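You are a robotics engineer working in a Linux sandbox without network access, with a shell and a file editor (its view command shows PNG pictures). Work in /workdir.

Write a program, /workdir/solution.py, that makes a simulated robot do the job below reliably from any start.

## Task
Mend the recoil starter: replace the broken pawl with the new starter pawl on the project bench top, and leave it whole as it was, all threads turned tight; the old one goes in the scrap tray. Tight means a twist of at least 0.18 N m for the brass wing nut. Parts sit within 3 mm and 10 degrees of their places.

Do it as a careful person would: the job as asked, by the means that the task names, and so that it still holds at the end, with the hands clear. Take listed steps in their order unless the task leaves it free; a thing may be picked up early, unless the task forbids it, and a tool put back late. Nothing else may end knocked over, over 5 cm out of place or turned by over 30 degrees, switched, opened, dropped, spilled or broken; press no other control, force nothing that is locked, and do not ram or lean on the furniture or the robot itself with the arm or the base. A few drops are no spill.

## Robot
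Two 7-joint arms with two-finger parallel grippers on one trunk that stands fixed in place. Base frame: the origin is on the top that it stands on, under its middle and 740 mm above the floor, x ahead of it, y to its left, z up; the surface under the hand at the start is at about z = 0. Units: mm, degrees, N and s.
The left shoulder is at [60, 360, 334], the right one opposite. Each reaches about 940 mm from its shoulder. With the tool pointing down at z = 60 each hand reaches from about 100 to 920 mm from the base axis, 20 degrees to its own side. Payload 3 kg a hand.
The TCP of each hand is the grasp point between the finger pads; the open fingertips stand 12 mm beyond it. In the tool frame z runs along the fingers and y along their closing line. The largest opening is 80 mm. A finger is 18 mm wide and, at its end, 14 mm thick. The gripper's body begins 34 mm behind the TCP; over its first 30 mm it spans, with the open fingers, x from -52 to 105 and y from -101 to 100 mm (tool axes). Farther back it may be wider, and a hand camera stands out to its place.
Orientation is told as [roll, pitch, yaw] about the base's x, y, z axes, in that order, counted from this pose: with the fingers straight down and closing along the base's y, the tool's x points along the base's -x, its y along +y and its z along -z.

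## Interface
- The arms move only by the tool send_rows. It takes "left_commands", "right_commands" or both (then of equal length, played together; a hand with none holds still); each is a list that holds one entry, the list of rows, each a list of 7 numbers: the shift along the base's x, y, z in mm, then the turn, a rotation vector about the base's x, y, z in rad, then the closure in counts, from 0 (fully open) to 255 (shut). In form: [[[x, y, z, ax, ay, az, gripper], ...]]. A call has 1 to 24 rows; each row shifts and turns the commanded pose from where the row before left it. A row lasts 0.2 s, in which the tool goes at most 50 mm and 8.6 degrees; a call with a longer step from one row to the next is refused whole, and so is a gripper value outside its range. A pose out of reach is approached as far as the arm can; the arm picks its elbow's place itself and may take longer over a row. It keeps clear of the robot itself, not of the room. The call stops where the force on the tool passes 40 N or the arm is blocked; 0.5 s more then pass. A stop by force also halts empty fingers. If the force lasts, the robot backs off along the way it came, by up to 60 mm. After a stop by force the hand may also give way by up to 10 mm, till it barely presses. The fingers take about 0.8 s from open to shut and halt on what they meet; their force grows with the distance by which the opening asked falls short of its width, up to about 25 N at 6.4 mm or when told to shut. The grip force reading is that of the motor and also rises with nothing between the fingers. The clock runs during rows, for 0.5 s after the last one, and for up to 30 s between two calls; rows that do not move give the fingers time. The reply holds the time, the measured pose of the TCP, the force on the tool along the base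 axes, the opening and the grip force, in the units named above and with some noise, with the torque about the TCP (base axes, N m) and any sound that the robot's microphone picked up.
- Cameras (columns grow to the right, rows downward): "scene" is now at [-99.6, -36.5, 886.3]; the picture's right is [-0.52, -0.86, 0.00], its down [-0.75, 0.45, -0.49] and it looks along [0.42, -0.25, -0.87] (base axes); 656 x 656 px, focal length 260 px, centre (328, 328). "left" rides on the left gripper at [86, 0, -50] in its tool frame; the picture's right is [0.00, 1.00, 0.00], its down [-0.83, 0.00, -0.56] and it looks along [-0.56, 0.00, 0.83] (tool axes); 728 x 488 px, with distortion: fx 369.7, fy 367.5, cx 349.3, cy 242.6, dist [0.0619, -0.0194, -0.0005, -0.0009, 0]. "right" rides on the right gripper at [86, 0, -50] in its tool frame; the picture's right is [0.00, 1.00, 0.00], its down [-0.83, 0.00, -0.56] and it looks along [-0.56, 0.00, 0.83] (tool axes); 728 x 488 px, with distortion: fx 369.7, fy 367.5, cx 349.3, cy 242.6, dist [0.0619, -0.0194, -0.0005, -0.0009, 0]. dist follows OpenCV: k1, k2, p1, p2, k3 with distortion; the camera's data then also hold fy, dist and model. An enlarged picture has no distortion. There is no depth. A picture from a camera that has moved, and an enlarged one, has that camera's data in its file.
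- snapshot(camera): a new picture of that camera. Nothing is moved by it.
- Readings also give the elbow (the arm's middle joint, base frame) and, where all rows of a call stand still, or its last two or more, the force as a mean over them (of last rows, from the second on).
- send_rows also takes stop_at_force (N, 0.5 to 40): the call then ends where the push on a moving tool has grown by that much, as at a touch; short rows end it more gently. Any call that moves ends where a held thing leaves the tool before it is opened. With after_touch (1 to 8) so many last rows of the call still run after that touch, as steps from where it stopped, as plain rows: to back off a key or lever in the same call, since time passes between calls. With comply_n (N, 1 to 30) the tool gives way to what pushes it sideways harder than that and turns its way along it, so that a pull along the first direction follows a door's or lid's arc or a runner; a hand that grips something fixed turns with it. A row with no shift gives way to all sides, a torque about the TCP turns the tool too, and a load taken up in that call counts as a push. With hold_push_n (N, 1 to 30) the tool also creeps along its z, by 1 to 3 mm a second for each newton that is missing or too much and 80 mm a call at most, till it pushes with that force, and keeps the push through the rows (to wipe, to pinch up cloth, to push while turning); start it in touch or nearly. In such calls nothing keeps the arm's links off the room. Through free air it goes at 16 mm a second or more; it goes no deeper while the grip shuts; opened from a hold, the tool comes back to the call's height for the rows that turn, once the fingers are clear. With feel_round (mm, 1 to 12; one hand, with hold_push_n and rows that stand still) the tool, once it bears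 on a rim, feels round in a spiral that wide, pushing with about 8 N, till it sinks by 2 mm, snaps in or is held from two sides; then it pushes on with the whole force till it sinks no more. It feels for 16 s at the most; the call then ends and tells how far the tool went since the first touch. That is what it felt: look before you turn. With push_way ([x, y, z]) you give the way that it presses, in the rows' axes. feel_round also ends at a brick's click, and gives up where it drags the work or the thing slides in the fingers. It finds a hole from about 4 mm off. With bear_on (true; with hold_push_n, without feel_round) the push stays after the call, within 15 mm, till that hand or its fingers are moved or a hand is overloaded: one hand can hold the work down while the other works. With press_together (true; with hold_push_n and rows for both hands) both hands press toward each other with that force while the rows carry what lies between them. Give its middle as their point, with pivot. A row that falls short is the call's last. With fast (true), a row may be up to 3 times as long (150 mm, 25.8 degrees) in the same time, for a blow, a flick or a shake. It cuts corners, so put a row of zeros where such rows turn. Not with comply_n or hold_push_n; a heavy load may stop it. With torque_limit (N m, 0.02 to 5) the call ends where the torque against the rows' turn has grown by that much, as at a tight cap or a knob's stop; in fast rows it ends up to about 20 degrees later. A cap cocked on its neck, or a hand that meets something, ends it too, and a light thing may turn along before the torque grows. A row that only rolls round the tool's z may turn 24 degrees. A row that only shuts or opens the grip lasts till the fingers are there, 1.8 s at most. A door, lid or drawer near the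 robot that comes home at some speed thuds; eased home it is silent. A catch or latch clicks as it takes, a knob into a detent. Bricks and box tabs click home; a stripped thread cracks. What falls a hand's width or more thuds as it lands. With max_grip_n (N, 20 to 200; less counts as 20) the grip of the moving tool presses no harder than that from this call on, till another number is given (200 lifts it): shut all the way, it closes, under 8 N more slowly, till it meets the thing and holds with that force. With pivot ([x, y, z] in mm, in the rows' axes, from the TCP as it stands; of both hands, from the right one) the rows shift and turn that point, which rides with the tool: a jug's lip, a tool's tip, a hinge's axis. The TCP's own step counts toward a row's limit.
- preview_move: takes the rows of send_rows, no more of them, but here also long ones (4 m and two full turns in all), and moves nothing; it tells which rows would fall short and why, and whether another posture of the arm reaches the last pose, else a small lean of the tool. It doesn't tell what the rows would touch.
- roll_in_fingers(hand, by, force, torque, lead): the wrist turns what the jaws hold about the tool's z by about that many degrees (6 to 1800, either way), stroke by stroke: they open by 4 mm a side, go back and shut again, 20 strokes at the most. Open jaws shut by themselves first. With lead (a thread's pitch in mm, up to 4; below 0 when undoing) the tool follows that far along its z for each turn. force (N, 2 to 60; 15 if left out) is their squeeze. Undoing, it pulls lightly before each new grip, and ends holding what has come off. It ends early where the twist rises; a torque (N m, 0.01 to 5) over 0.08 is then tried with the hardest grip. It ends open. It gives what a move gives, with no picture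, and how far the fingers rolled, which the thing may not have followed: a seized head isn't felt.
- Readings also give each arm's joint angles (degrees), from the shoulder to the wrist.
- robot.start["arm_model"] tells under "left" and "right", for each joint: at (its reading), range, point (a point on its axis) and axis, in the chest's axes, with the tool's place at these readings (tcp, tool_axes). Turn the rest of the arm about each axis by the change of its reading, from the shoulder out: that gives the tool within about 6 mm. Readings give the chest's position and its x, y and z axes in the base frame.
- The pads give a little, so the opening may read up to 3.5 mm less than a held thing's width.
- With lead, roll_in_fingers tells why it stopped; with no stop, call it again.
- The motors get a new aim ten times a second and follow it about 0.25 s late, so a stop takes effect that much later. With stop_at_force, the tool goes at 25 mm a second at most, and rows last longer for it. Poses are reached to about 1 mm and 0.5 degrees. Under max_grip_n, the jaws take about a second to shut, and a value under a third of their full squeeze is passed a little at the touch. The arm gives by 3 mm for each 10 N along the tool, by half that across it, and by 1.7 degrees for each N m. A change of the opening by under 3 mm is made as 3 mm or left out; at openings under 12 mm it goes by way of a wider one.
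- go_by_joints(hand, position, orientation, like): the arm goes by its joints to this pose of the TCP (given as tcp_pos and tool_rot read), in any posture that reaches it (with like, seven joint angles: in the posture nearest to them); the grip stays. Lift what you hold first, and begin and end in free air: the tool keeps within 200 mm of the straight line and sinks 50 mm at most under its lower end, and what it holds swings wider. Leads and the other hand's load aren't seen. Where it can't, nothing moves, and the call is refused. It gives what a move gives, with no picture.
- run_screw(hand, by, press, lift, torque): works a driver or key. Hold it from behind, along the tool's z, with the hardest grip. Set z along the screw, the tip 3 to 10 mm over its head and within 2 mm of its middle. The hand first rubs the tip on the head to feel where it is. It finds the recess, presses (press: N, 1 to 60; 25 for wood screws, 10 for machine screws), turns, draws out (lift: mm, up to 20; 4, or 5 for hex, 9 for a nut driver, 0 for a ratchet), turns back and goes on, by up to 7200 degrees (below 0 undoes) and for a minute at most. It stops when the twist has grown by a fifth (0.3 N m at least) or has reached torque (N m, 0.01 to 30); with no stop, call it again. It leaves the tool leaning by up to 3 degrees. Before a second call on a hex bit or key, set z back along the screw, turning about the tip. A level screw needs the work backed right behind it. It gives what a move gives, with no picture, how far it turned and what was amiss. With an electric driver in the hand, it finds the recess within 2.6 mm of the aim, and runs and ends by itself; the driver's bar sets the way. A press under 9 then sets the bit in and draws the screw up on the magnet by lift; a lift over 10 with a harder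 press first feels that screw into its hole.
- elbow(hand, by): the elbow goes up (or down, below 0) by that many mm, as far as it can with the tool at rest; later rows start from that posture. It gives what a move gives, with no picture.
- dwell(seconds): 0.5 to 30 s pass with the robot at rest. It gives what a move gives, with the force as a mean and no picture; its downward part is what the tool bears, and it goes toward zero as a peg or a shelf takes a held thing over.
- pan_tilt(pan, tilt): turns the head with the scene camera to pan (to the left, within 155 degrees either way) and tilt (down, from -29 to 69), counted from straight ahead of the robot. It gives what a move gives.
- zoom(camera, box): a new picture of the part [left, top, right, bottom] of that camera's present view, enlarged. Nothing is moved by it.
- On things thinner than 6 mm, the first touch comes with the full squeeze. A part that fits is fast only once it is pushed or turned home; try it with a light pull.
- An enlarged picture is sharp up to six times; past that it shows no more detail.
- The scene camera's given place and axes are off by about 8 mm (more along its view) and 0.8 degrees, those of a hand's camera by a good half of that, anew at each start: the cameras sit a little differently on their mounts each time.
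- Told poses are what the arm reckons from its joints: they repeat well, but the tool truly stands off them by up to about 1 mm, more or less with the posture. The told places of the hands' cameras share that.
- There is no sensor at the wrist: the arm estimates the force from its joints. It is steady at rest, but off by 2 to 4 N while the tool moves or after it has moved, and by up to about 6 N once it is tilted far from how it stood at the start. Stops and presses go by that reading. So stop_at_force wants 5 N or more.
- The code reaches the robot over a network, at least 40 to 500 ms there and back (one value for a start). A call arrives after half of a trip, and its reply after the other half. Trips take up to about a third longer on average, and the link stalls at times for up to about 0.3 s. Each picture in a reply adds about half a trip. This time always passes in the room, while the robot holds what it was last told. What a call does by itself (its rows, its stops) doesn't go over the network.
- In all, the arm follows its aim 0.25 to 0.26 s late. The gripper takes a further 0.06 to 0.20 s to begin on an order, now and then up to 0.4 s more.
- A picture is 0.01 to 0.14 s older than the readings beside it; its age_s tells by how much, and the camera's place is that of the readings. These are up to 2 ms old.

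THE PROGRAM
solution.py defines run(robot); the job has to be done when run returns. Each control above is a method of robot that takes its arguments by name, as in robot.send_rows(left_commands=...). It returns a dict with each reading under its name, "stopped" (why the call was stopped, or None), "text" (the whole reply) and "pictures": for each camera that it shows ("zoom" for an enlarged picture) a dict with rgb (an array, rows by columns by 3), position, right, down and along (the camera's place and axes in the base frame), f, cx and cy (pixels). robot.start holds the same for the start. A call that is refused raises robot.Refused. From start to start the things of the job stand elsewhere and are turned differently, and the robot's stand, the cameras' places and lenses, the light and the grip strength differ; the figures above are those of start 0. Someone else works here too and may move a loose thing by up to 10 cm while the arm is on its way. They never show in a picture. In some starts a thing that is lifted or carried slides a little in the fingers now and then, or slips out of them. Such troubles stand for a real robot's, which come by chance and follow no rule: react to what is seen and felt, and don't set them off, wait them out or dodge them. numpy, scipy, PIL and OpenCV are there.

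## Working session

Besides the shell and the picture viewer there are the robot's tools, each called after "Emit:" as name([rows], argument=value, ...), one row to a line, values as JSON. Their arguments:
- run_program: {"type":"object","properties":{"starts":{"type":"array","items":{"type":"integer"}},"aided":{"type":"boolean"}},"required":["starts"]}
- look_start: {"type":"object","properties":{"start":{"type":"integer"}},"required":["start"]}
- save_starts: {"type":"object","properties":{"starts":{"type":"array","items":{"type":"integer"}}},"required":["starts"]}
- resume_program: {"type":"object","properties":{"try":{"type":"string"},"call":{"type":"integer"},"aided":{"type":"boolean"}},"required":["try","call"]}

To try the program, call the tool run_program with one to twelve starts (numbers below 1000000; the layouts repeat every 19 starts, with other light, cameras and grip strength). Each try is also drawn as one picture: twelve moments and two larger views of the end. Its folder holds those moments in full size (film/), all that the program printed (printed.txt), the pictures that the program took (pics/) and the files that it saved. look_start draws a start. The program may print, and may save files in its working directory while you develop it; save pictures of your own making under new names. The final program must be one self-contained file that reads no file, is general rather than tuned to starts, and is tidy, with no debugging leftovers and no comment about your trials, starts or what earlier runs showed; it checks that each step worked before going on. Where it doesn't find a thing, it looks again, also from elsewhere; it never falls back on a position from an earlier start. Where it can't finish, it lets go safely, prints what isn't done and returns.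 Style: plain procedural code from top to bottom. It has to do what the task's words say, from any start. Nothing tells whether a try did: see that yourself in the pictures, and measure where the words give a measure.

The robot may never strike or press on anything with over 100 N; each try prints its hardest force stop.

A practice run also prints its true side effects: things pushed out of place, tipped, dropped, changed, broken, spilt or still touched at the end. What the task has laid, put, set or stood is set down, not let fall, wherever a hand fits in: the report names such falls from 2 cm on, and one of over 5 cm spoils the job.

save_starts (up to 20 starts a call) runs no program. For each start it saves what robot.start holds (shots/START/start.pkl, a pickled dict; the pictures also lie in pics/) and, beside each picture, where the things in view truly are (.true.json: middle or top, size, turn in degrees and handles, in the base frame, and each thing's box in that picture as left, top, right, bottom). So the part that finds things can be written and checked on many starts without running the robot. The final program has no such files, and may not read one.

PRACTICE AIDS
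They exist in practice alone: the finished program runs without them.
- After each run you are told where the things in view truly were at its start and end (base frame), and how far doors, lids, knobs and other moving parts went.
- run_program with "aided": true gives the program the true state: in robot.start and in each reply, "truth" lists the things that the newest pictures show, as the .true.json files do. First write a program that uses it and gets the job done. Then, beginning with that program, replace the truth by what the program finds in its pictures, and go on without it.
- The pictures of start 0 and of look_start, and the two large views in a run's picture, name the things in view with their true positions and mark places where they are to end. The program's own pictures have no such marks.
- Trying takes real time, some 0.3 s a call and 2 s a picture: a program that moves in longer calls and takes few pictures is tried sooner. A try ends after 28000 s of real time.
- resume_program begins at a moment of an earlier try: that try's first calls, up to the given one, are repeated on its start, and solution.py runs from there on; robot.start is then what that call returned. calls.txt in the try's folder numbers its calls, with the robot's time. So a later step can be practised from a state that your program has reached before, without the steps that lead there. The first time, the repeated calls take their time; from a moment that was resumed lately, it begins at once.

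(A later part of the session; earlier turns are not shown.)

```bash
cd /workdir && cat src/00_head.py src/10_geom.py src/20_parts.py src/30_vision.py src/32_search.py src/35_camera.py
```

```text
import cv2
import numpy as np
from scipy.spatial.transform import Rotation


# ---------------------------------------------------------------- poses

def pose_at(x, y, z, yaw=0.0, tilt=(0.0, 0.0, 0.0)):
    """4x4 pose: turned by yaw about z, after the rotation vector tilt (degrees)."""
    a = np.radians(yaw)
    pose = np.eye(4)
    pose[:2, :2] = [[np.cos(a), -np.sin(a)], [np.sin(a), np.cos(a)]]
    if any(tilt):
        pose[:3, :3] = pose[:3, :3] @ Rotation.from_rotvec(tilt, degrees=True).as_matrix()
    pose[:3, 3] = x, y, z
    return pose


def carry_points(pose, points):
    return np.asarray(points, float) @ pose[:3, :3].T + pose[:3, 3]


def yaw_of(pose):
    return np.degrees(np.arctan2(pose[1, 0], pose[0, 0]))


def nearest_angle(angle, near, period=360.0):
    return (angle - near + period / 2) % period - period / 2 + near


# ---------------------------------------------------------------- shapes
# A shape is a list of pieces. A piece has points along its edges with their
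# directions, and, if it is a convex solid, the planes that bound it.

def line(corners, spacing=0.8, closed=False):
    corners = np.asarray(corners, float)
    ends = np.roll(corners, -1, 0) if closed else corners[1:]
    points, ways = [], []
    for a, b in zip(corners, ends):
        length = np.linalg.norm(b - a)
        count = max(1, round(length / spacing))
        points.append(a + np.outer((np.arange(count) + 0.5) / count, b - a))
        ways.append(np.tile((b - a) / length, (count, 1)))
    return {"points": np.vstack(points), "ways": np.vstack(ways)}


def ring(radius, z, spacing=0.8):
    a = np.linspace(0, 2 * np.pi, max(12, round(2 * np.pi * radius / spacing)), endpoint=False)
    return {"points": np.c_[radius * np.cos(a), radius * np.sin(a), z + 0 * a],
            "ways": np.c_[-np.sin(a), np.cos(a), 0 * a]}


def joined(pieces):
    return {key: np.vstack([piece[key] for piece in pieces]) for key in ("points", "ways")}


def walls(outline, low, high):
    """Bounding planes of a prism on a convex, anticlockwise outline."""
    outline = np.asarray(outline, float)
    side = np.roll(outline, -1, 0) - outline
    normal = np.c_[side[:, 1], -side[:, 0]] / np.linalg.norm(side, axis=1)[:, None]
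    planes = np.c_[normal, np.zeros(len(normal)), -(normal * outline).sum(1)]
    return np.vstack([planes, [0, 0, 1, -high], [0, 0, -1, low]])


def prism(outline, low, high, spacing=0.8, uprights=None):
    edges = [line([(x, y, z) for x, y in outline], spacing, True) for z in (low, high)]
    edges += [line([(x, y, low), (x, y, high)], spacing) for x, y in uprights or outline]
    return dict(joined(edges), planes=walls(outline, low, high))


def box(x0, x1, y0, y1, low, high, spacing=0.8):
    return prism([(x0, y0), (x1, y0), (x1, y1), (x0, y1)], low, high, spacing)


def cylinder(radius, low, high, spacing=0.8):
    a = np.linspace(0, 2 * np.pi, 32, endpoint=False)
    return dict(joined([ring(radius, low, spacing), ring(radius, high, spacing)]),
                planes=walls(radius * np.c_[np.cos(a), np.sin(a)], low, high),
                barrel=(radius, low, high, spacing), frame=np.eye(4))


def screen(piece):
    """A solid that only hides what is behind it."""
    return {"points": np.zeros((0, 3)), "ways": np.zeros((0, 3)), "planes": piece["planes"]}


def placed(shape, pose):
    out = []
    for piece in shape:
        piece = dict(piece, points=carry_points(pose, piece["points"]), ways=piece["ways"] @ pose[:3, :3].T)
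        if "planes" in piece:
            piece["planes"] = piece["planes"] @ np.linalg.inv(pose)
        if "frame" in piece:
            piece["frame"] = pose @ piece["frame"]
        out.append(piece)
    return out


def edges_seen(shape, eye, screens=()):
    """Edge points of a shape, with their directions, that neither it nor the screens hide from the eye."""
    edges = []
    for piece in shape:
        own = [piece]
        if "barrel" in piece:
            radius, low, high, spacing = piece["barrel"]
            x, y, _ = carry_points(np.linalg.inv(piece["frame"]), eye)
            spread = np.arccos(min(1.0, radius / max(np.hypot(x, y), 1e-6)))
            for a in np.arctan2(y, x) + np.array([spread, -spread]):
                ends = [(radius * np.cos(a), radius * np.sin(a), z) for z in (low, high)]
                own.append(line(carry_points(piece["frame"], ends), spacing))
        own = joined(own)
        free = np.ones(len(own["points"]), bool)
        for other in shape:
            if "planes" in piece and "planes" in other and other is not piece:
                free &= (own["points"] @ other["planes"][:, :3].T + other["planes"][:, 3]).max(1) > 0.05
        edges.append({key: own[key][free] for key in own})
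    edges = joined(edges)
    points, ways = edges["points"], edges["ways"]
    for piece in [*shape, *screens]:
        if "planes" in piece and len(points):
            normals = piece["planes"][:, :3].T
            start = points @ normals + piece["planes"][:, 3] + 0.12
            slope = (eye - points) @ normals
            crossing = -start / np.where(abs(slope) < 1e-9, 1e-9, slope)
            enter = np.where(slope < 0, crossing, 0).max(1)
            leave = np.where(slope >= 0, crossing, 1).min(1)
            points, ways = points[enter >= leave], ways[enter >= leave]
    return points, ways
# ---------------------------------------------------------------- the things, in mm
# The starter's origin is on the bench under its stud, with x toward the pull handle.
# A part's origin is in the middle of its underside; a pawl's y runs from its eye to its tip.

REEL_Z, PLATE_Z, NUT_Z, THREAD_Z, PITCH = 49.0, 62.0, 74.0, 81.5, 1.25
SEATS = [pose_at(31, 0, REEL_Z), pose_at(-31, 0, REEL_Z, 180)]

EYE = placed([cylinder(5.5, 0, 11), ring(2.9, 10.2)], pose_at(0, -10, 0))
PAWL = EYE + [prism([(4.5, -6.8), (5.3, -2), (5.3, 9.5), (-5.3, 15.5), (-5.3, -2), (-4.5, -6.8)], 0, 11,
                    uprights=[(5.3, 9.5), (-5.3, 15.5)])]
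STUMP = EYE + [prism([(4.5, -6.8), (5.3, -2), (5.3, 7.5), (-0.8, 4), (-0.8, -6.8)], 0, 11, uprights=[(5.3, 7.5)]),
               prism([(-0.8, -6.8), (-0.8, 4), (-5.3, 6.5), (-5.3, -2), (-4.5, -6.8)], 0, 11,
                     uprights=[(-5.3, 6.5)])]
PLATE = [cylinder(28.8, 0, 11.3, 1.5), ring(4.6, 11.8)]
WING = placed([prism([(8, 1), (13, 3), (18.5, 9.5), (18.5, 17.5), (14.5, 18), (8, 9.5)], -1.8, 1.8)],
              pose_at(0, 0, 0, 0, (90, 0, 0)))
NUT = [cylinder(8.6, 0, 10.6), ring(4.65, 10.7)] + WING + placed(WING, pose_at(0, 0, 0, 180))

RIM = [ring(65.68, REEL_Z, 3), ring(72.45, 50, 3), ring(75.56, 49.62, 3)]
HOUSING = RIM + [screen(cylinder(75, 20, 48.5)), screen(box(75, 127, -9, 9, 28, 48)),
                 screen(box(104, 128, -41, 41, 24, 51)),
                 line([(-92.5, -87.6, 19.1), (136.6, -87.6, 19.1), (136.6, 87.6, 19.1), (-92.5, 87.6, 19.1)], 4, True)]
for lug in (-57.8, 57.7), (57.8, 57.7), (57.8, -57.7):
    HOUSING += placed([ring(10.1, 21.5, 1.5)], pose_at(*lug, 0))
SPINDLE = [cylinder(12.95, REEL_Z, 60.5, 1.5), cylinder(7, 61, 70), cylinder(3.9, 70, 85.5), ring(2.95, 88.1)]
PIN_AND_RIBS = placed([cylinder(2.5, 0, 9)], pose_at(0, -10, 0)) + [box(x, x + 2.9, -3, 10.7, 0, 3.9, 1.5)
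                                                                    for x in (-9.2, 6.3)]
TRAY = [line([(side * x, end * y, 30) for side, end in ((1, 1), (-1, 1), (-1, -1), (1, -1))], 3, True)
        for x, y in ((70, 55), (65, 50))]

# grasp: the hand's pose on the part; across: the part's width there; opening: the jaws' on the way to it;
# period: the turn after which it looks the same (0: any); lift: how far it rises to clear its pin or stud.
PARTS = {
    "wing nut": dict(shape=NUT, size=20, grasp=pose_at(0, 0, 15.5), across=17.2, opening=48, period=180, lift=16),
    "guide plate": dict(shape=PLATE, size=31, grasp=pose_at(0, 0, 15), across=57.5, opening=80, period=0, lift=19),
    "broken pawl": dict(shape=STUMP, size=17, grasp=pose_at(0, -4, 18.3), across=22.2, opening=36, period=360,
                        lift=13),
    "new pawl": dict(shape=PAWL, size=17, grasp=pose_at(-2.1, 0, 15, 11.7), across=30.8, opening=44, period=360,
                     lift=13),
    "sound pawl": dict(shape=PAWL),
}
# ---------------------------------------------------------------- pictures

def make_view(picture, frame, screens=()):
    """A picture with its camera's pose in the base frame, and the solids that stand before the lens."""
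    tone = np.log(picture["rgb"].astype(np.float32) + 30)
    view = {"rgb": picture["rgb"], "frame": frame, "screens": list(screens),
            "lens": (picture["f"], picture.get("fy", picture["f"]), picture["cx"], picture["cy"]),
            "dist": picture.get("dist", np.zeros(5)), "tone": cv2.GaussianBlur(tone, (0, 0), 0.8)}
    view["field"], view["floor"] = edge_field(cv2.GaussianBlur(tone, (0, 0), 1.2))
    return view


def edge_field(tone, valid=None):
    """Edge direction per pixel as a doubled angle, of length near 1 on an edge and near 0 elsewhere."""
    gx = cv2.Sobel(tone, cv2.CV_32F, 1, 0, scale=0.125)
    gy = cv2.Sobel(tone, cv2.CV_32F, 0, 1, scale=0.125)
    xx, yy, xy = (gx * gx).sum(2), (gy * gy).sum(2), (gx * gy).sum(2)
    valid = np.ones(xx.shape, bool) if valid is None else valid
    floor = np.clip(3 * np.sqrt(np.median((xx + yy)[valid])), 0.015, 0.06)
    return np.dstack([xx - yy, 2 * xy]) * (valid / (xx + yy + floor ** 2)).astype(np.float32)[..., None], floor


def to_pixels(view, points):
    """Pixels of points that are given in the camera's frame; far outside for what the lens can't see."""
    x, y = (points[:, :2] / np.maximum(points[:, 2:], 1e-3)).T
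    k1, k2, p1, p2, k3 = view["dist"]
    r2 = np.minimum(x * x + y * y, 2.5)
    gain = 1 + r2 * (k1 + r2 * (k2 + r2 * k3))
    x, y = np.clip(x, -3, 3), np.clip(y, -3, 3)
    fx, fy, cx, cy = view["lens"]
    return np.c_[cx + fx * (x * gain + 2 * p1 * x * y + p2 * (r2 + 2 * x * x)),
                 cy + fy * (y * gain + 2 * p2 * x * y + p1 * (r2 + 2 * y * y))]


def sample(image, pixels):
    pixels = pixels.astype(np.float32)
    return cv2.remap(image, pixels[..., 0], pixels[..., 1], cv2.INTER_LINEAR, borderMode=cv2.BORDER_REPLICATE)


def in_picture(view, pixels, margin=3):
    height, width = view["rgb"].shape[:2]
    return ((pixels >= margin) & (pixels < [width - margin, height - margin])).all(-1)


def outline_in(view, shape, pose):
    """Visible edge points of a shape at a pose in the camera's frame, their pixels and normals,
    and the share of the shape's outline that the picture holds."""
    back = np.linalg.inv(pose)
    whole = len(edges_seen(shape, back[:3, 3])[0]) if view["screens"] else 0
    points, ways = edges_seen(shape, back[:3, 3], placed(view["screens"], back))
    pixels = to_pixels(view, carry_points(pose, points))
    along = to_pixels(view, carry_points(pose, points + 0.1 * ways)) - pixels
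    normals = np.c_[-along[:, 1], along[:, 0]] / (np.linalg.norm(along, axis=1)[:, None] + 1e-9)
    inside = in_picture(view, pixels)
    return points[inside], pixels[inside], normals[inside], inside.sum() / max(whole, len(points), 1)


def agreement(view, shape, pose):
    """How well the picture's edges bear out a shape at a pose in the base frame: 0 not at all, 1 wholly."""
    _, pixels, normals, share = outline_in(view, shape, np.linalg.inv(view["frame"]) @ pose)
    if len(pixels) < 10:
        return 0.0
    doubled = np.c_[normals[:, 0] ** 2 - normals[:, 1] ** 2, 2 * normals[:, 0] * normals[:, 1]]
    slack = 0.15 * view["lens"][0] / np.linalg.norm(view["frame"][:3, 3] - pose[:3, 3])
    across = pixels[:, None] + normals[:, None] * np.array([-slack, 0, slack])[:, None]
    return float((sample(view["field"], across) * doubled[:, None]).sum(2).max(1).mean() * min(1, share / 0.6))


def nearest_edges(view, pixels, normals, reach):
    """For each pixel, the distance along its normal to the likeliest edge within reach, and a weight."""
    steps = np.arange(-reach - 1, reach + 1.01, 0.5)
    across = pixels[:, None] + normals[:, None] * steps[:, None]
    beside = 1.2 * np.c_[normals[:, 1], -normals[:, 0]][:, None]
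    profile = sum(sample(view["tone"], across + k * beside) for k in (-1, 0, 1)) / 3
    slope = np.linalg.norm(profile[:, 2:] - profile[:, :-2], axis=2)
    before, middle, after, steps = slope[:, :-2], slope[:, 1:-1], slope[:, 2:], steps[2:-2]
    strength = middle / (middle + 2 * view["floor"]) * ((middle >= before) & (middle > after))
    best = (strength * np.exp(-(steps / reach) ** 2)).argmax(1)
    before, middle, after, strength = (a[np.arange(len(best)), best] for a in (before, middle, after, strength))
    fine = np.clip(0.25 * (before - after) / np.minimum(before - 2 * middle + after, -1e-9), -0.25, 0.25)
    return steps[best] + fine, np.where(middle > 0.7 * view["floor"], strength, 0)


def fit_edges(terms, guess, spread, reaches, start=None):
    """Fit numbers so that shapes lie on the edges in pictures.

    terms(numbers) lists (view, shape, pose in that camera's frame); spread is how far
    each number may plausibly lie from its guess; reaches are the search widths in mm."""
    guess, spread = np.array(guess, float), np.array(spread, float)
    numbers = np.array(guess if start is None else start, float)
    for reach in reaches:
        marks = []
        for view, shape, pose in terms(numbers):
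            points, pixels, normals, _ = outline_in(view, shape, pose)
            if len(points) < 5:
                marks.append(None)
                continue
            per_mm = view["lens"][0] / np.median(carry_points(pose, points)[:, 2])
            width = max(2.0, np.round(reach * per_mm))
            offset, weight = nearest_edges(view, pixels, normals, width)
            marks.append((points, pixels + offset[:, None] * normals, normals, weight, width, per_mm))
        if not any(marks):
            break

        def misses(values):
            return np.concatenate([((to_pixels(view, carry_points(pose, mark[0])) - mark[1]) * mark[2]).sum(1)
                                   for (view, _, pose), mark in zip(terms(values), marks) if mark])

        weight, width, per_mm = (np.concatenate([np.broadcast_to(mark[k], len(mark[0])) for mark in marks if mark])
                                 for k in (3, 4, 5))
        miss = misses(numbers)
        slopes = np.stack([misses(numbers + step) - miss for step in np.eye(len(guess)) * 1e-3], 1) * 1e3
        change = np.zeros(len(guess))
        for _ in range(6):
            trust = weight / (1 + ((miss + slopes @ change) / (0.35 * width)) ** 2) ** 2
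            trust /= (0.5 + 0.4 * per_mm) ** 2
            change = np.linalg.solve(slopes.T @ (trust[:, None] * slopes) + np.diag(spread ** -2.0),
                                     -slopes.T @ (trust * miss) - (numbers - guess) / spread ** 2)
        numbers += change
    return numbers
def shifted(pose, numbers):
    """A pose shifted and turned by up to six numbers: x, y, z, yaw and two tilts, in the base frame's axes."""
    x, y, z, yaw, roll, pitch = np.pad(numbers, (0, 6 - len(numbers)))
    moved = pose_at(0, 0, 0, yaw, (roll, pitch, 0)) @ pose
    moved[:3, 3] = pose[:3, 3] + (x, y, z)
    return moved


def refine(views, shape, pose, spread=(5, 5, 0.5, 8), reaches=(2.5, 1.5, 1.0, 0.6, 0.6)):
    """How well a shape fits the views near a given pose, and the pose at which it fits best."""
    backs = [np.linalg.inv(view["frame"]) for view in views]

    def terms(numbers):
        return [(view, shape, back @ shifted(pose, numbers)) for view, back in zip(views, backs)]

    pose = shifted(pose, fit_edges(terms, np.zeros(len(spread)), spread, reaches))
    return np.mean([agreement(view, shape, pose) for view in views]), pose


def candidates(view, shape, pose, radius, turn):
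    """Slide a shape over the level it lies on, by up to radius and turned by up to turn either way.
    Returns the best match of each patch as (score, pose), the best first."""
    eye, back, middle = view["frame"][:3, 3], np.linalg.inv(view["frame"]), pose[:3, 3]
    points = carry_points(pose, joined(shape)["points"])
    level, size = np.median(points[:, 2]), np.hypot(*(points - middle)[:, :2].T).max()
    grain = max(1.0, size / 70)
    patches = int(np.ceil(radius / max(0.15 * (eye[2] - level), 15)))
    side, pad = int(2 * radius / patches / grain) + 1, int((1.1 * size + 15) / grain)
    cells = (np.arange(patches * side + 2 * pad) - pad - patches * side // 2) * grain
    xs, ys = np.meshgrid(middle[0] + cells, middle[1] + cells)
    pixels = to_pixels(view, carry_points(back, np.c_[xs.ravel(), ys.ravel(), np.full(xs.size, level)]))
    pixels = pixels.reshape(*xs.shape, 2)
    valid = in_picture(view, pixels)
    if not valid.any():
        return []
    blur = max(0.3, 0.4 * grain * view["lens"][0] / np.linalg.norm(eye - middle))
    tone = sample(cv2.GaussianBlur(view["tone"], (0, 0), blur), pixels)
    field, _ = edge_field(cv2.GaussianBlur(tone, (0, 0), 0.7), valid)
    steps = int(np.radians(turn) * size / (2 * grain) + 0.5)
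    found = []
    for row, column in np.ndindex(patches, patches):
        centre = row * side + pad + side // 2, column * side + pad + side // 2
        shift = np.array([cells[centre[1]], cells[centre[0]]])
        if np.linalg.norm(shift) > radius + side * grain / 2 or not valid[centre]:
            continue
        patch = field[row * side:(row + 1) * side + 2 * pad, column * side:(column + 1) * side + 2 * pad]
        best = (0.0, pose)
        for yaw in np.arange(-steps, steps + 1) * turn / max(steps, 1):
            trial = shifted(pose, [*shift, 0, yaw])
            points, ways = edges_seen(shape, carry_points(np.linalg.inv(trial), eye))
            rays = [carry_points(trial, ends) - eye for ends in (points, points + 0.1 * ways)]
            here, next_ = ((eye + ray * (level - eye[2]) / ray[:, 2:] - trial[:3, 3])[:, :2] for ray in rays)
            across = 2 * np.arctan2(*(next_ - here).T[::-1]) + np.pi
            cell = np.clip(np.round(here / grain).astype(int) + pad, 0, 2 * pad)
            stencil = np.zeros((2 * pad + 1, 2 * pad + 1, 2), np.float32)
            np.add.at(stencil, (cell[:, 1], cell[:, 0]), np.c_[np.cos(across), np.sin(across)] / len(cell))
            _, score, _, peak = cv2.minMaxLoc(cv2.matchTemplate(patch, stencil, cv2.TM_CCORR))
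            if score > best[0]:
                best = (score, shifted(trial, (np.array(peak) - side // 2) * grain))
        found.append(best)
    return sorted(found, key=lambda match: -match[0])


def locate(view, shape, pose, radius, turn, spread=(5, 5, 0.5, 8)):
    """The agreement and the pose of a shape's best match within a radius and a turn of a pose."""
    matches = [refine([view], shape, trial, spread) for _, trial in candidates(view, shape, pose, radius, turn)[:3]]
    return max(matches, key=lambda match: match[0], default=(0.0, pose))
MOUNT = pose_at(-86, 0, 50, 90, (145.77, 0, 0))


def fingers_at(width):
    finger = [box(-9.5, 9.5, width / 2 - 0.3, width / 2 + 15, -12.5, 12, 50),
              box(-12, 12, width / 2 + 4, width / 2 + 60, 2, 60, 50)]
    return finger + placed(finger, pose_at(0, 0, 0, 180))


def look(job, hand, at=None, half=0.0):
    """A view from a hand's camera; with a point, enlarged to that many mm either side of it."""
    mount = job["mount"][hand]
    frame = hand_pose(job, hand) @ mount
    if at is None:
        picture = job["robot"].snapshot(camera=hand)["pictures"][hand]
    else:
        lens = job["lens"][hand]
        point = carry_points(np.linalg.inv(frame), [at])
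        size = np.array(lens["rgb"].shape[1::-1])
        reach = size / 2 * np.clip(half * lens["lens"][0] / max(point[0, 2], 1) / (size[1] / 2), 1 / 6, 1)
        middle = np.clip(to_pixels(lens, point)[0], reach, size - reach)
        corners = [int(round(v)) for v in (*(middle - reach), *(middle + reach))]
        picture = job["robot"].zoom(camera=hand, box=corners)["pictures"]["zoom"]
    view = make_view(picture, frame, placed(fingers_at(job["now"][hand + "_width"]), np.linalg.inv(mount)))
    view["hand"] = hand_pose(job, hand)
    return view


def calibrate(job, hand, views, shape, pose, reaches):
    """Fit the camera's place on the hand and a thing's place on the bench to views from several sides."""
    old = np.linalg.inv(MOUNT) @ job["mount"][hand]
    old = [*old[:3, 3], *Rotation.from_matrix(old[:3, :3]).as_rotvec(degrees=True)]

    def mount(n):
        return MOUNT @ pose_at(*n[:3], 0, n[3:6])

    def terms(n):
        return [(view, shape, np.linalg.inv(view["hand"] @ mount(n)) @ pose @ pose_at(n[6], n[7], 0, n[8]))
                for view in views]

    numbers = fit_edges(terms, [0] * 9, [4, 4, 4, 0.5, 0.5, 0.5, 10, 10, 5], reaches, old + [0, 0, 0])
    job["mount"][hand] = mount(numbers)
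    for view in views:
        view["frame"] = view["hand"] @ job["mount"][hand]
    return pose @ pose_at(numbers[6], numbers[7], 0, numbers[8])
```

```bash
cd /workdir && cat src/40_motion.py src/50_find.py src/60_handle.py
```

```text
# ---------------------------------------------------------------- moving the hands
# A hand's pose is that of its TCP, with z up and the camera behind (at -x) while the fingers point down.

MIDDLE_YAW = {"left": -80.0, "right": 10.0}
STILL = [0.0] * 6


class Unfinished(Exception):
    """The job can't go on."""


def hand_pose(job, hand):
    now = job["now"]
    pose = pose_at(*now[hand + "_tcp_pos"])
    pose[:3, :3] = Rotation.from_euler("xyz", now[hand + "_tool_rot"], degrees=True).as_matrix()
    return pose


def hand_yaw(job, hand):
    return nearest_angle(yaw_of(hand_pose(job, hand)), MIDDLE_YAW[hand])


def raised(pose, by):
    return pose_at(0, 0, by) @ pose


def between(hand, start, goal, shares):
    """Poses on the straight line between two, the wrist turning the way that stays within its range."""
    ends = []
    for pose in start, goal:
        yaw = nearest_angle(yaw_of(pose), MIDDLE_YAW[hand])
        lean = Rotation.from_matrix((pose_at(0, 0, 0, -yaw) @ pose)[:3, :3]).as_rotvec(degrees=True)
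        ends.append(np.array([*pose[:3, 3], yaw, *lean]))
    steps = [ends[0] + share * (ends[1] - ends[0]) for share in shares]
    return [pose_at(*step[:4], step[4:]) for step in steps], np.linalg.norm((ends[1] - ends[0])[3:])


def send(job, hand, rows, width=None, **options):
    """Play rows of shift and turn with the jaws at an opening; returns why the robot stopped, if it did."""
    if width is not None:
        job["width"][hand] = width
    closure = float(np.clip(255 * (1 - job["width"][hand] / 80), 0, 255))
    rows = [[*map(float, row), closure] for row in rows]
    for first in range(0, len(rows), 24):
        job["now"] = job["robot"].send_rows(**{hand + "_commands": [rows[first:first + 24]]}, **options)
        if job["now"]["stopped"]:
            break
    return job["now"]["stopped"]


def move(job, hand, *poses, width=None, step=30.0, **options):
    """Go through poses on straight lines and come to rest; returns why the robot stopped, if it did."""
    rows = []
    for start, goal in zip((hand_pose(job, hand), *poses), poses):
        _, turn = between(hand, start, goal, [])
        count = int(max(np.linalg.norm((goal - start)[:3, 3]) / step, turn / 8)) + 1
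        path, _ = between(hand, start, goal, np.linspace(0, 1, count + 1))
        rows += [[*(b - a)[:3, 3], *Rotation.from_matrix(b[:3, :3] @ a[:3, :3].T).as_rotvec()]
                 for a, b in zip(path, path[1:])]
    return send(job, hand, rows + [STILL], width, **options)


def clear_height(job, pose):
    """How high the TCP has to be there for the fingers and what they hold to pass over the things."""
    distance = np.hypot(*(pose - job["starter"])[:2, 3])
    return np.interp(distance, [80, 130, 170, 210], [122, 88, 88, 55])


def travel(job, hand, goal, width=None):
    """Go up, across and down to a pose; True if the hand got there with all that it held."""
    for _ in range(3):
        start = hand_pose(job, hand)
        count = int(np.hypot(*(goal - start)[:2, 3]) / 28) + 2
        path, _ = between(hand, start, goal, np.linspace(0, 1, count))
        path = [raised(pose, max(0, clear_height(job, pose) - pose[2, 3])) for pose in path]
        stopped = move(job, hand, *path, goal, width=width)
        if job["held"][hand] and not holding(job, hand):
            return False
        if not stopped:
            return True
        move(job, hand, raised(hand_pose(job, hand), 30))
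        set_elbow(job, hand)
    raise Unfinished(f"the {hand} arm's way is barred")


def settle(job, hand, goal, within=0.3):
    """Bring the hand exactly over a pose. Small steps stick in the joints, so each try comes down from above."""
    for _ in range(5):
        here = hand_pose(job, hand)
        turn = Rotation.from_matrix(here[:3, :3] @ goal[:3, :3].T).magnitude()
        if np.hypot(*(here - goal)[:2, 3]) < within and abs((here - goal)[2, 3]) < 1.5 and turn < 0.012:
            return
        move(job, hand, raised(goal, 6), goal, step=3)


def lower(job, hand, height):
    """Go gently down to a height, or till something bears; returns how far above it the hand ended."""
    for _ in range(3):
        gap = hand_pose(job, hand)[2, 3] - height
        count = int(gap / 1.3) + 1
        if gap < 1.2 or not send(job, hand, [[0, 0, -gap / count, 0, 0, 0]] * count, stop_at_force=6):
            break
    return hand_pose(job, hand)[2, 3] - height


def grip(job, hand, width):
    send(job, hand, [STILL], width)
    return job["now"][hand + "_width"]


def holding(job, hand):
    return job["width"][hand] == 0 and job["now"][hand + "_width"] > 2


def set_elbow(job, hand):
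    """In free air, swing the left elbow inward: turning the wrist clockwise swings it out toward the post."""
    now = job["now"]
    joints = np.array(now[hand + "_joint angles"])
    swing = -5 - 0.18 * hand_yaw(job, hand) - joints[2]
    if hand == "left" and abs(swing) > 5:
        like = joints + swing * np.array([-1, 0, 1, 0, -0.8, 0, 0.5])
        try:
            job["now"] = job["robot"].go_by_joints(hand=hand, position=now[hand + "_tcp_pos"],
                                                   orientation=now[hand + "_tool_rot"], like=like.tolist())
        except job["robot"].Refused:
            pass
# ---------------------------------------------------------------- finding things

SURE = 0.55
LOOKOUTS = {"left": [(320, -130, 250, -70), (300, -220, 250, -10), (240, -60, 220, -60), (330, -100, 220, -150)],
            "right": [(420, -400, 220, -20), (380, -300, 220, -30), (450, -520, 220, 20)]}


def starter_shape(job, without=None):
    """The starter with the parts that are on it now."""
    shape = HOUSING + SPINDLE + [piece for seat in SEATS for piece in placed(PIN_AND_RIBS, seat)]
    for name, pose in job["on"].items():
        if name != without:
            shape = shape + placed(PARTS[name]["shape"], pose)
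    return shape


def behind(view, shape, pose):
    """The view with a shape at a pose counted among what hides other things."""
    return dict(view, screens=view["screens"] + placed(shape, np.linalg.inv(view["frame"]) @ pose))


def survey_starter(job):
    """Find the starter from high up."""
    for lookout in LOOKOUTS["left"]:
        move(job, "left", raised(hand_pose(job, "left"), max(0, 200 - hand_pose(job, "left")[2, 3])),
             pose_at(*lookout))
        view = look(job, "left")
        ahead = pose_at(*carry_points(view["hand"], [110, 0, 0])[:2], 0)
        _, pose = max((locate(view, RIM, raised(ahead, z), 240, 0, (8, 8, 4)) for z in (-4, 0, 4)),
                      key=lambda match: match[0])
        score, pose = locate(view, HOUSING, pose, 6, 180, (8, 8, 4, 5))
        if score > SURE:
            job["starter"] = pose_at(*pose[:2, 3], 0, yaw_of(pose))
            return
    raise Unfinished("the starter can't be found")


def calibrate_on_starter(job):
    """Look at the starter from several sides, to learn its place and that of the left camera on its hand."""
    for _ in range(3):
        x, y = job["starter"][:2, 3]
        travel(job, "left", pose_at(x, y, 190, -60))
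        set_elbow(job, "left")
        views = [look(job, "left")]
        for dx, dy, z, yaw in (-10, 45, 135, 15), (35, -20, 135, -40), (-15, 30, 135, -100), (0, 0, 130, -165):
            travel(job, "left", pose_at(x + dx, y + dy, z, yaw))
            views.append(look(job, "left"))
        plate = placed(PLATE[:1], job["on"]["guide plate"])
        pose = calibrate(job, "left", views, RIM[:1] + plate, job["starter"], (10, 8, 6, 4, 3))
        job["starter"] = calibrate(job, "left", views, HOUSING + plate, pose, (2.5, 1.5, 1, 0.6, 0.6))
        if min(agreement(view, HOUSING + plate, job["starter"]) for view in views) > SURE:
            return
        job["mount"]["left"] = MOUNT
        survey_starter(job)
    raise Unfinished("the starter can't be made out")


def see_starter(job):
    """Note where the starter stands now, from where the left hand is. Returns the view, or None
    if it had to be sought from elsewhere."""
    view = look(job, "left")
    if job["held"]["left"]:
        name, held = job["held"]["left"]
        view = behind(view, PARTS[name]["shape"], view["hand"] @ held)
    _, pose = locate(view, RIM, job["starter"], 14, 0)
    score, pose = locate(view, HOUSING, pose, 2, 8)
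    if score < SURE:
        survey_starter(job)
        return None
    _, pose = refine([view], starter_shape(job, "wing nut"), pose, (2, 2, 0.5, 2), (1, 0.6, 0.6))
    job["starter"] = pose
    return view


def middle_of(name, pose):
    return carry_points(pose, joined(PARTS[name]["shape"])["points"]).mean(0)


def see_part(job, hand, name, radius=12):
    """Look closely for a part where it is thought to be, and note its pose; True if it is there."""
    part, pose = PARTS[name], job["at"][name]
    view = behind(look(job, hand, middle_of(name, pose), part["size"] + radius), starter_shape(job), job["starter"])
    score, pose = locate(view, part["shape"], pose, radius, part["period"] / 2)
    if score > SURE:
        job["at"][name] = pose
    return score > SURE


def seek(job, hand, name):
    """Look for a loose part from above, from one side after another, and note its pose."""
    part, near = PARTS[name], job["at"][name]
    for turn in 0, -70, 60:
        yaw = MIDDLE_YAW[hand] + 30 + turn
        travel(job, hand, pose_at(*near[:2, 3], 190, yaw) @ pose_at(-20, 0, 0), part["opening"])
        view = look(job, hand)
        for _, hint in candidates(view, part["shape"], near, 170, part["period"] / 2)[:4]:
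            close = behind(look(job, hand, middle_of(name, hint), part["size"] + 15), starter_shape(job),
                           job["starter"])
            matches = [locate(close, part["shape"], along_sight(close, hint, level), 6, part["period"] / 2)
                       for level in (0, 12)]
            score, pose = max(matches, key=lambda match: match[0])
            if score > SURE:
                job["at"][name] = pose
                return
    raise Unfinished(f"the {name} can't be found")


def along_sight(view, pose, height):
    """A pose slid along the line of sight to another height."""
    ray = pose[:3, 3] - view["frame"][:3, 3]
    return shifted(pose, ray * (height - pose[2, 3]) / ray[2])


def see_held(job, hand):
    """Note how the part lies in the fingers; False if it is no longer there."""
    name, held = job["held"][hand]
    if not holding(job, hand):
        return False
    pose = hand_pose(job, hand) @ held
    view = behind(look(job, hand, middle_of(name, pose), PARTS[name]["size"] + 6), starter_shape(job), job["starter"])
    score, pose = refine([view], PARTS[name]["shape"], pose, (3, 3, 1.5, 8, 4, 4), (4, 2.5, 1.5, 1, 0.6, 0.6))
    job["held"][hand] = name, np.linalg.inv(view["hand"]) @ pose
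    return True
# ---------------------------------------------------------------- taking and placing parts

def grasp_on(hand, name, pose):
    """The hand's pose for taking a part, turned the way that suits the wrist."""
    goal = pose @ PARTS[name]["grasp"]
    easy = MIDDLE_YAW[hand] + 20
    return pose_at(*goal[:3, 3], nearest_angle(yaw_of(goal), easy, 180) if PARTS[name]["period"] else easy)


def close_on(job, hand, name, pose, goal):
    """Come down round a part that lies at a pose and shut the jaws; True if they have it."""
    move(job, hand, raised(goal, 12), width=PARTS[name]["opening"])
    settle(job, hand, raised(goal, 12), 0.6)
    if lower(job, hand, goal[2, 3]) < 2 and abs(grip(job, hand, 0) - PARTS[name]["across"]) < 3:
        job["held"][hand] = name, np.linalg.inv(hand_pose(job, hand)) @ pose
        return True
    grip(job, hand, PARTS[name]["opening"])
    move(job, hand, raised(goal, 30))
    return False


def let_go(job, hand):
    """Open the jaws, note where the part is thought to be, and rise clear."""
    name, held = job["held"][hand]
    job["at"][name] = hand_pose(job, hand) @ held
    job["held"][hand] = None
    grip(job, hand, PARTS[name]["opening"])
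    move(job, hand, raised(hand_pose(job, hand), 30))


def pick_up(job, hand, name):
    """Take a loose part from wherever it lies."""
    for _ in range(6):
        travel(job, hand, raised(grasp_on(hand, name, job["at"][name]), 35), PARTS[name]["opening"])
        if not see_part(job, hand, name):
            seek(job, hand, name)
        elif close_on(job, hand, name, job["at"][name], grasp_on(hand, name, job["at"][name])):
            move(job, hand, raised(hand_pose(job, hand), 15))
            if see_held(job, hand):
                return
            let_go(job, hand)
    raise Unfinished(f"the {name} can't be picked up")


def hand_for(job, hand, pose, yaw):
    """The hand's pose that brings the held part to a pose; of those alike, the one nearest to a yaw."""
    name, held = job["held"][hand]
    period = PARTS[name]["period"]
    if held[2, 2] > np.cos(np.radians(2.5)):
        held = pose_at(*carry_points(held, [0, 0, 5]), yaw_of(held)) @ pose_at(0, 0, -5)
    first = yaw_of(pose @ np.linalg.inv(held))
    turn = (nearest_angle(first, yaw, period) if period else yaw) - first
    return pose @ pose_at(0, 0, 0, turn) @ np.linalg.inv(held)


def free_spot(job):
    """A clear place on the bench, between the arms."""
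    spots = np.array([(x, y) for x in range(220, 321, 10) for y in range(-100, 31, 10) if np.hypot(x - 60, y - 360) > 400])
    room = np.hypot(*(spots - job["starter"][:2, 3]).T) - 180
    room = np.minimum(room, np.hypot(*(spots - job["board"][:2, 3]).T) - 110)
    for name, pose in job["at"].items():
        if name not in job["on"]:
            room = np.minimum(room, np.hypot(*(spots - pose[:2, 3]).T) - PARTS[name]["size"] - 45)
    return spots[np.argmax(np.minimum(room, 0) - 0.01 * np.hypot(*(spots - job["starter"][:2, 3]).T))]


def set_down(job, hand, place, yaw):
    """Stand the held part at a point, the hand at a yaw; True if it stayed in the fingers till then."""
    def goal():
        return hand_for(job, hand, pose_at(*place, yaw + yaw_of(job["held"][hand][1])), yaw)

    kept = travel(job, hand, raised(goal(), 12)) and see_held(job, hand)
    if kept:
        move(job, hand, raised(goal(), 6))
        lower(job, hand, goal()[2, 3] - 2)
    let_go(job, hand)
    return kept


def lift_off(job, name):
    """Draw the held part off its pin or stud; True if it came."""
    top = hand_pose(job, "left")[2, 3] + PARTS[name]["lift"]
    for _ in range(2):
        count = int(top - hand_pose(job, "left")[2, 3]) + 1
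        if not send(job, "left", [[0, 0, 1, 0, 0, 0]] * count + [STILL], stop_at_force=6):
            return True
    return False


def hover_over(job, goal_of):
    """Bring the left hand to a pose that depends on the starter's, and see that the starter is there."""
    for _ in range(4):
        if not travel(job, "left", goal_of(job["starter"])):
            return False
        before = job["starter"]
        if see_starter(job) and np.linalg.norm((job["starter"] - before)[:3, 3]) < 8:
            return True
    raise Unfinished("the starter can't be made out")


def take_off(job, name):
    """Lift a part off the starter and stand it on the bench."""
    for _ in range(4):
        grip(job, "left", PARTS[name]["opening"])
        hover_over(job, lambda starter: raised(grasp_on("left", name, starter @ job["on"][name]), 48))
        pose = job["starter"] @ job["on"][name]
        if not close_on(job, "left", name, pose, grasp_on("left", name, pose)):
            continue
        if lift_off(job, name) and holding(job, "left"):
            del job["on"][name]
            set_down(job, "left", (*free_spot(job), 0), -60)
            return
        let_go(job, "left")
    raise Unfinished(f"the {name} won't come off")


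def put_on(job, name, home, yaw):
    """Fetch a loose part and lower it over its pin or stud to a pose on the starter."""
    lift = PARTS[name]["lift"] - (home[2, 3] - NUT_Z if name == "wing nut" else 0)

    def goal(starter):
        return hand_for(job, "left", starter @ home, yaw)

    for _ in range(6):
        if not job["held"]["left"]:
            pick_up(job, "left", name)
        if not (hover_over(job, lambda starter: raised(goal(starter), max(lift + 8, 105 - goal(starter)[2, 3])))
                and not move(job, "left", raised(goal(job["starter"]), lift + 2)) and see_held(job, "left")):
            let_go(job, "left")
            continue
        settle(job, "left", raised(goal(job["starter"]), lift))
        if lower(job, "left", goal(job["starter"])[2, 3] - 1.5) < 3:
            let_go(job, "left")
            job["on"][name] = home
            return
        move(job, "left", raised(hand_pose(job, "left"), lift))
    raise Unfinished(f"the {name} won't go on")
```

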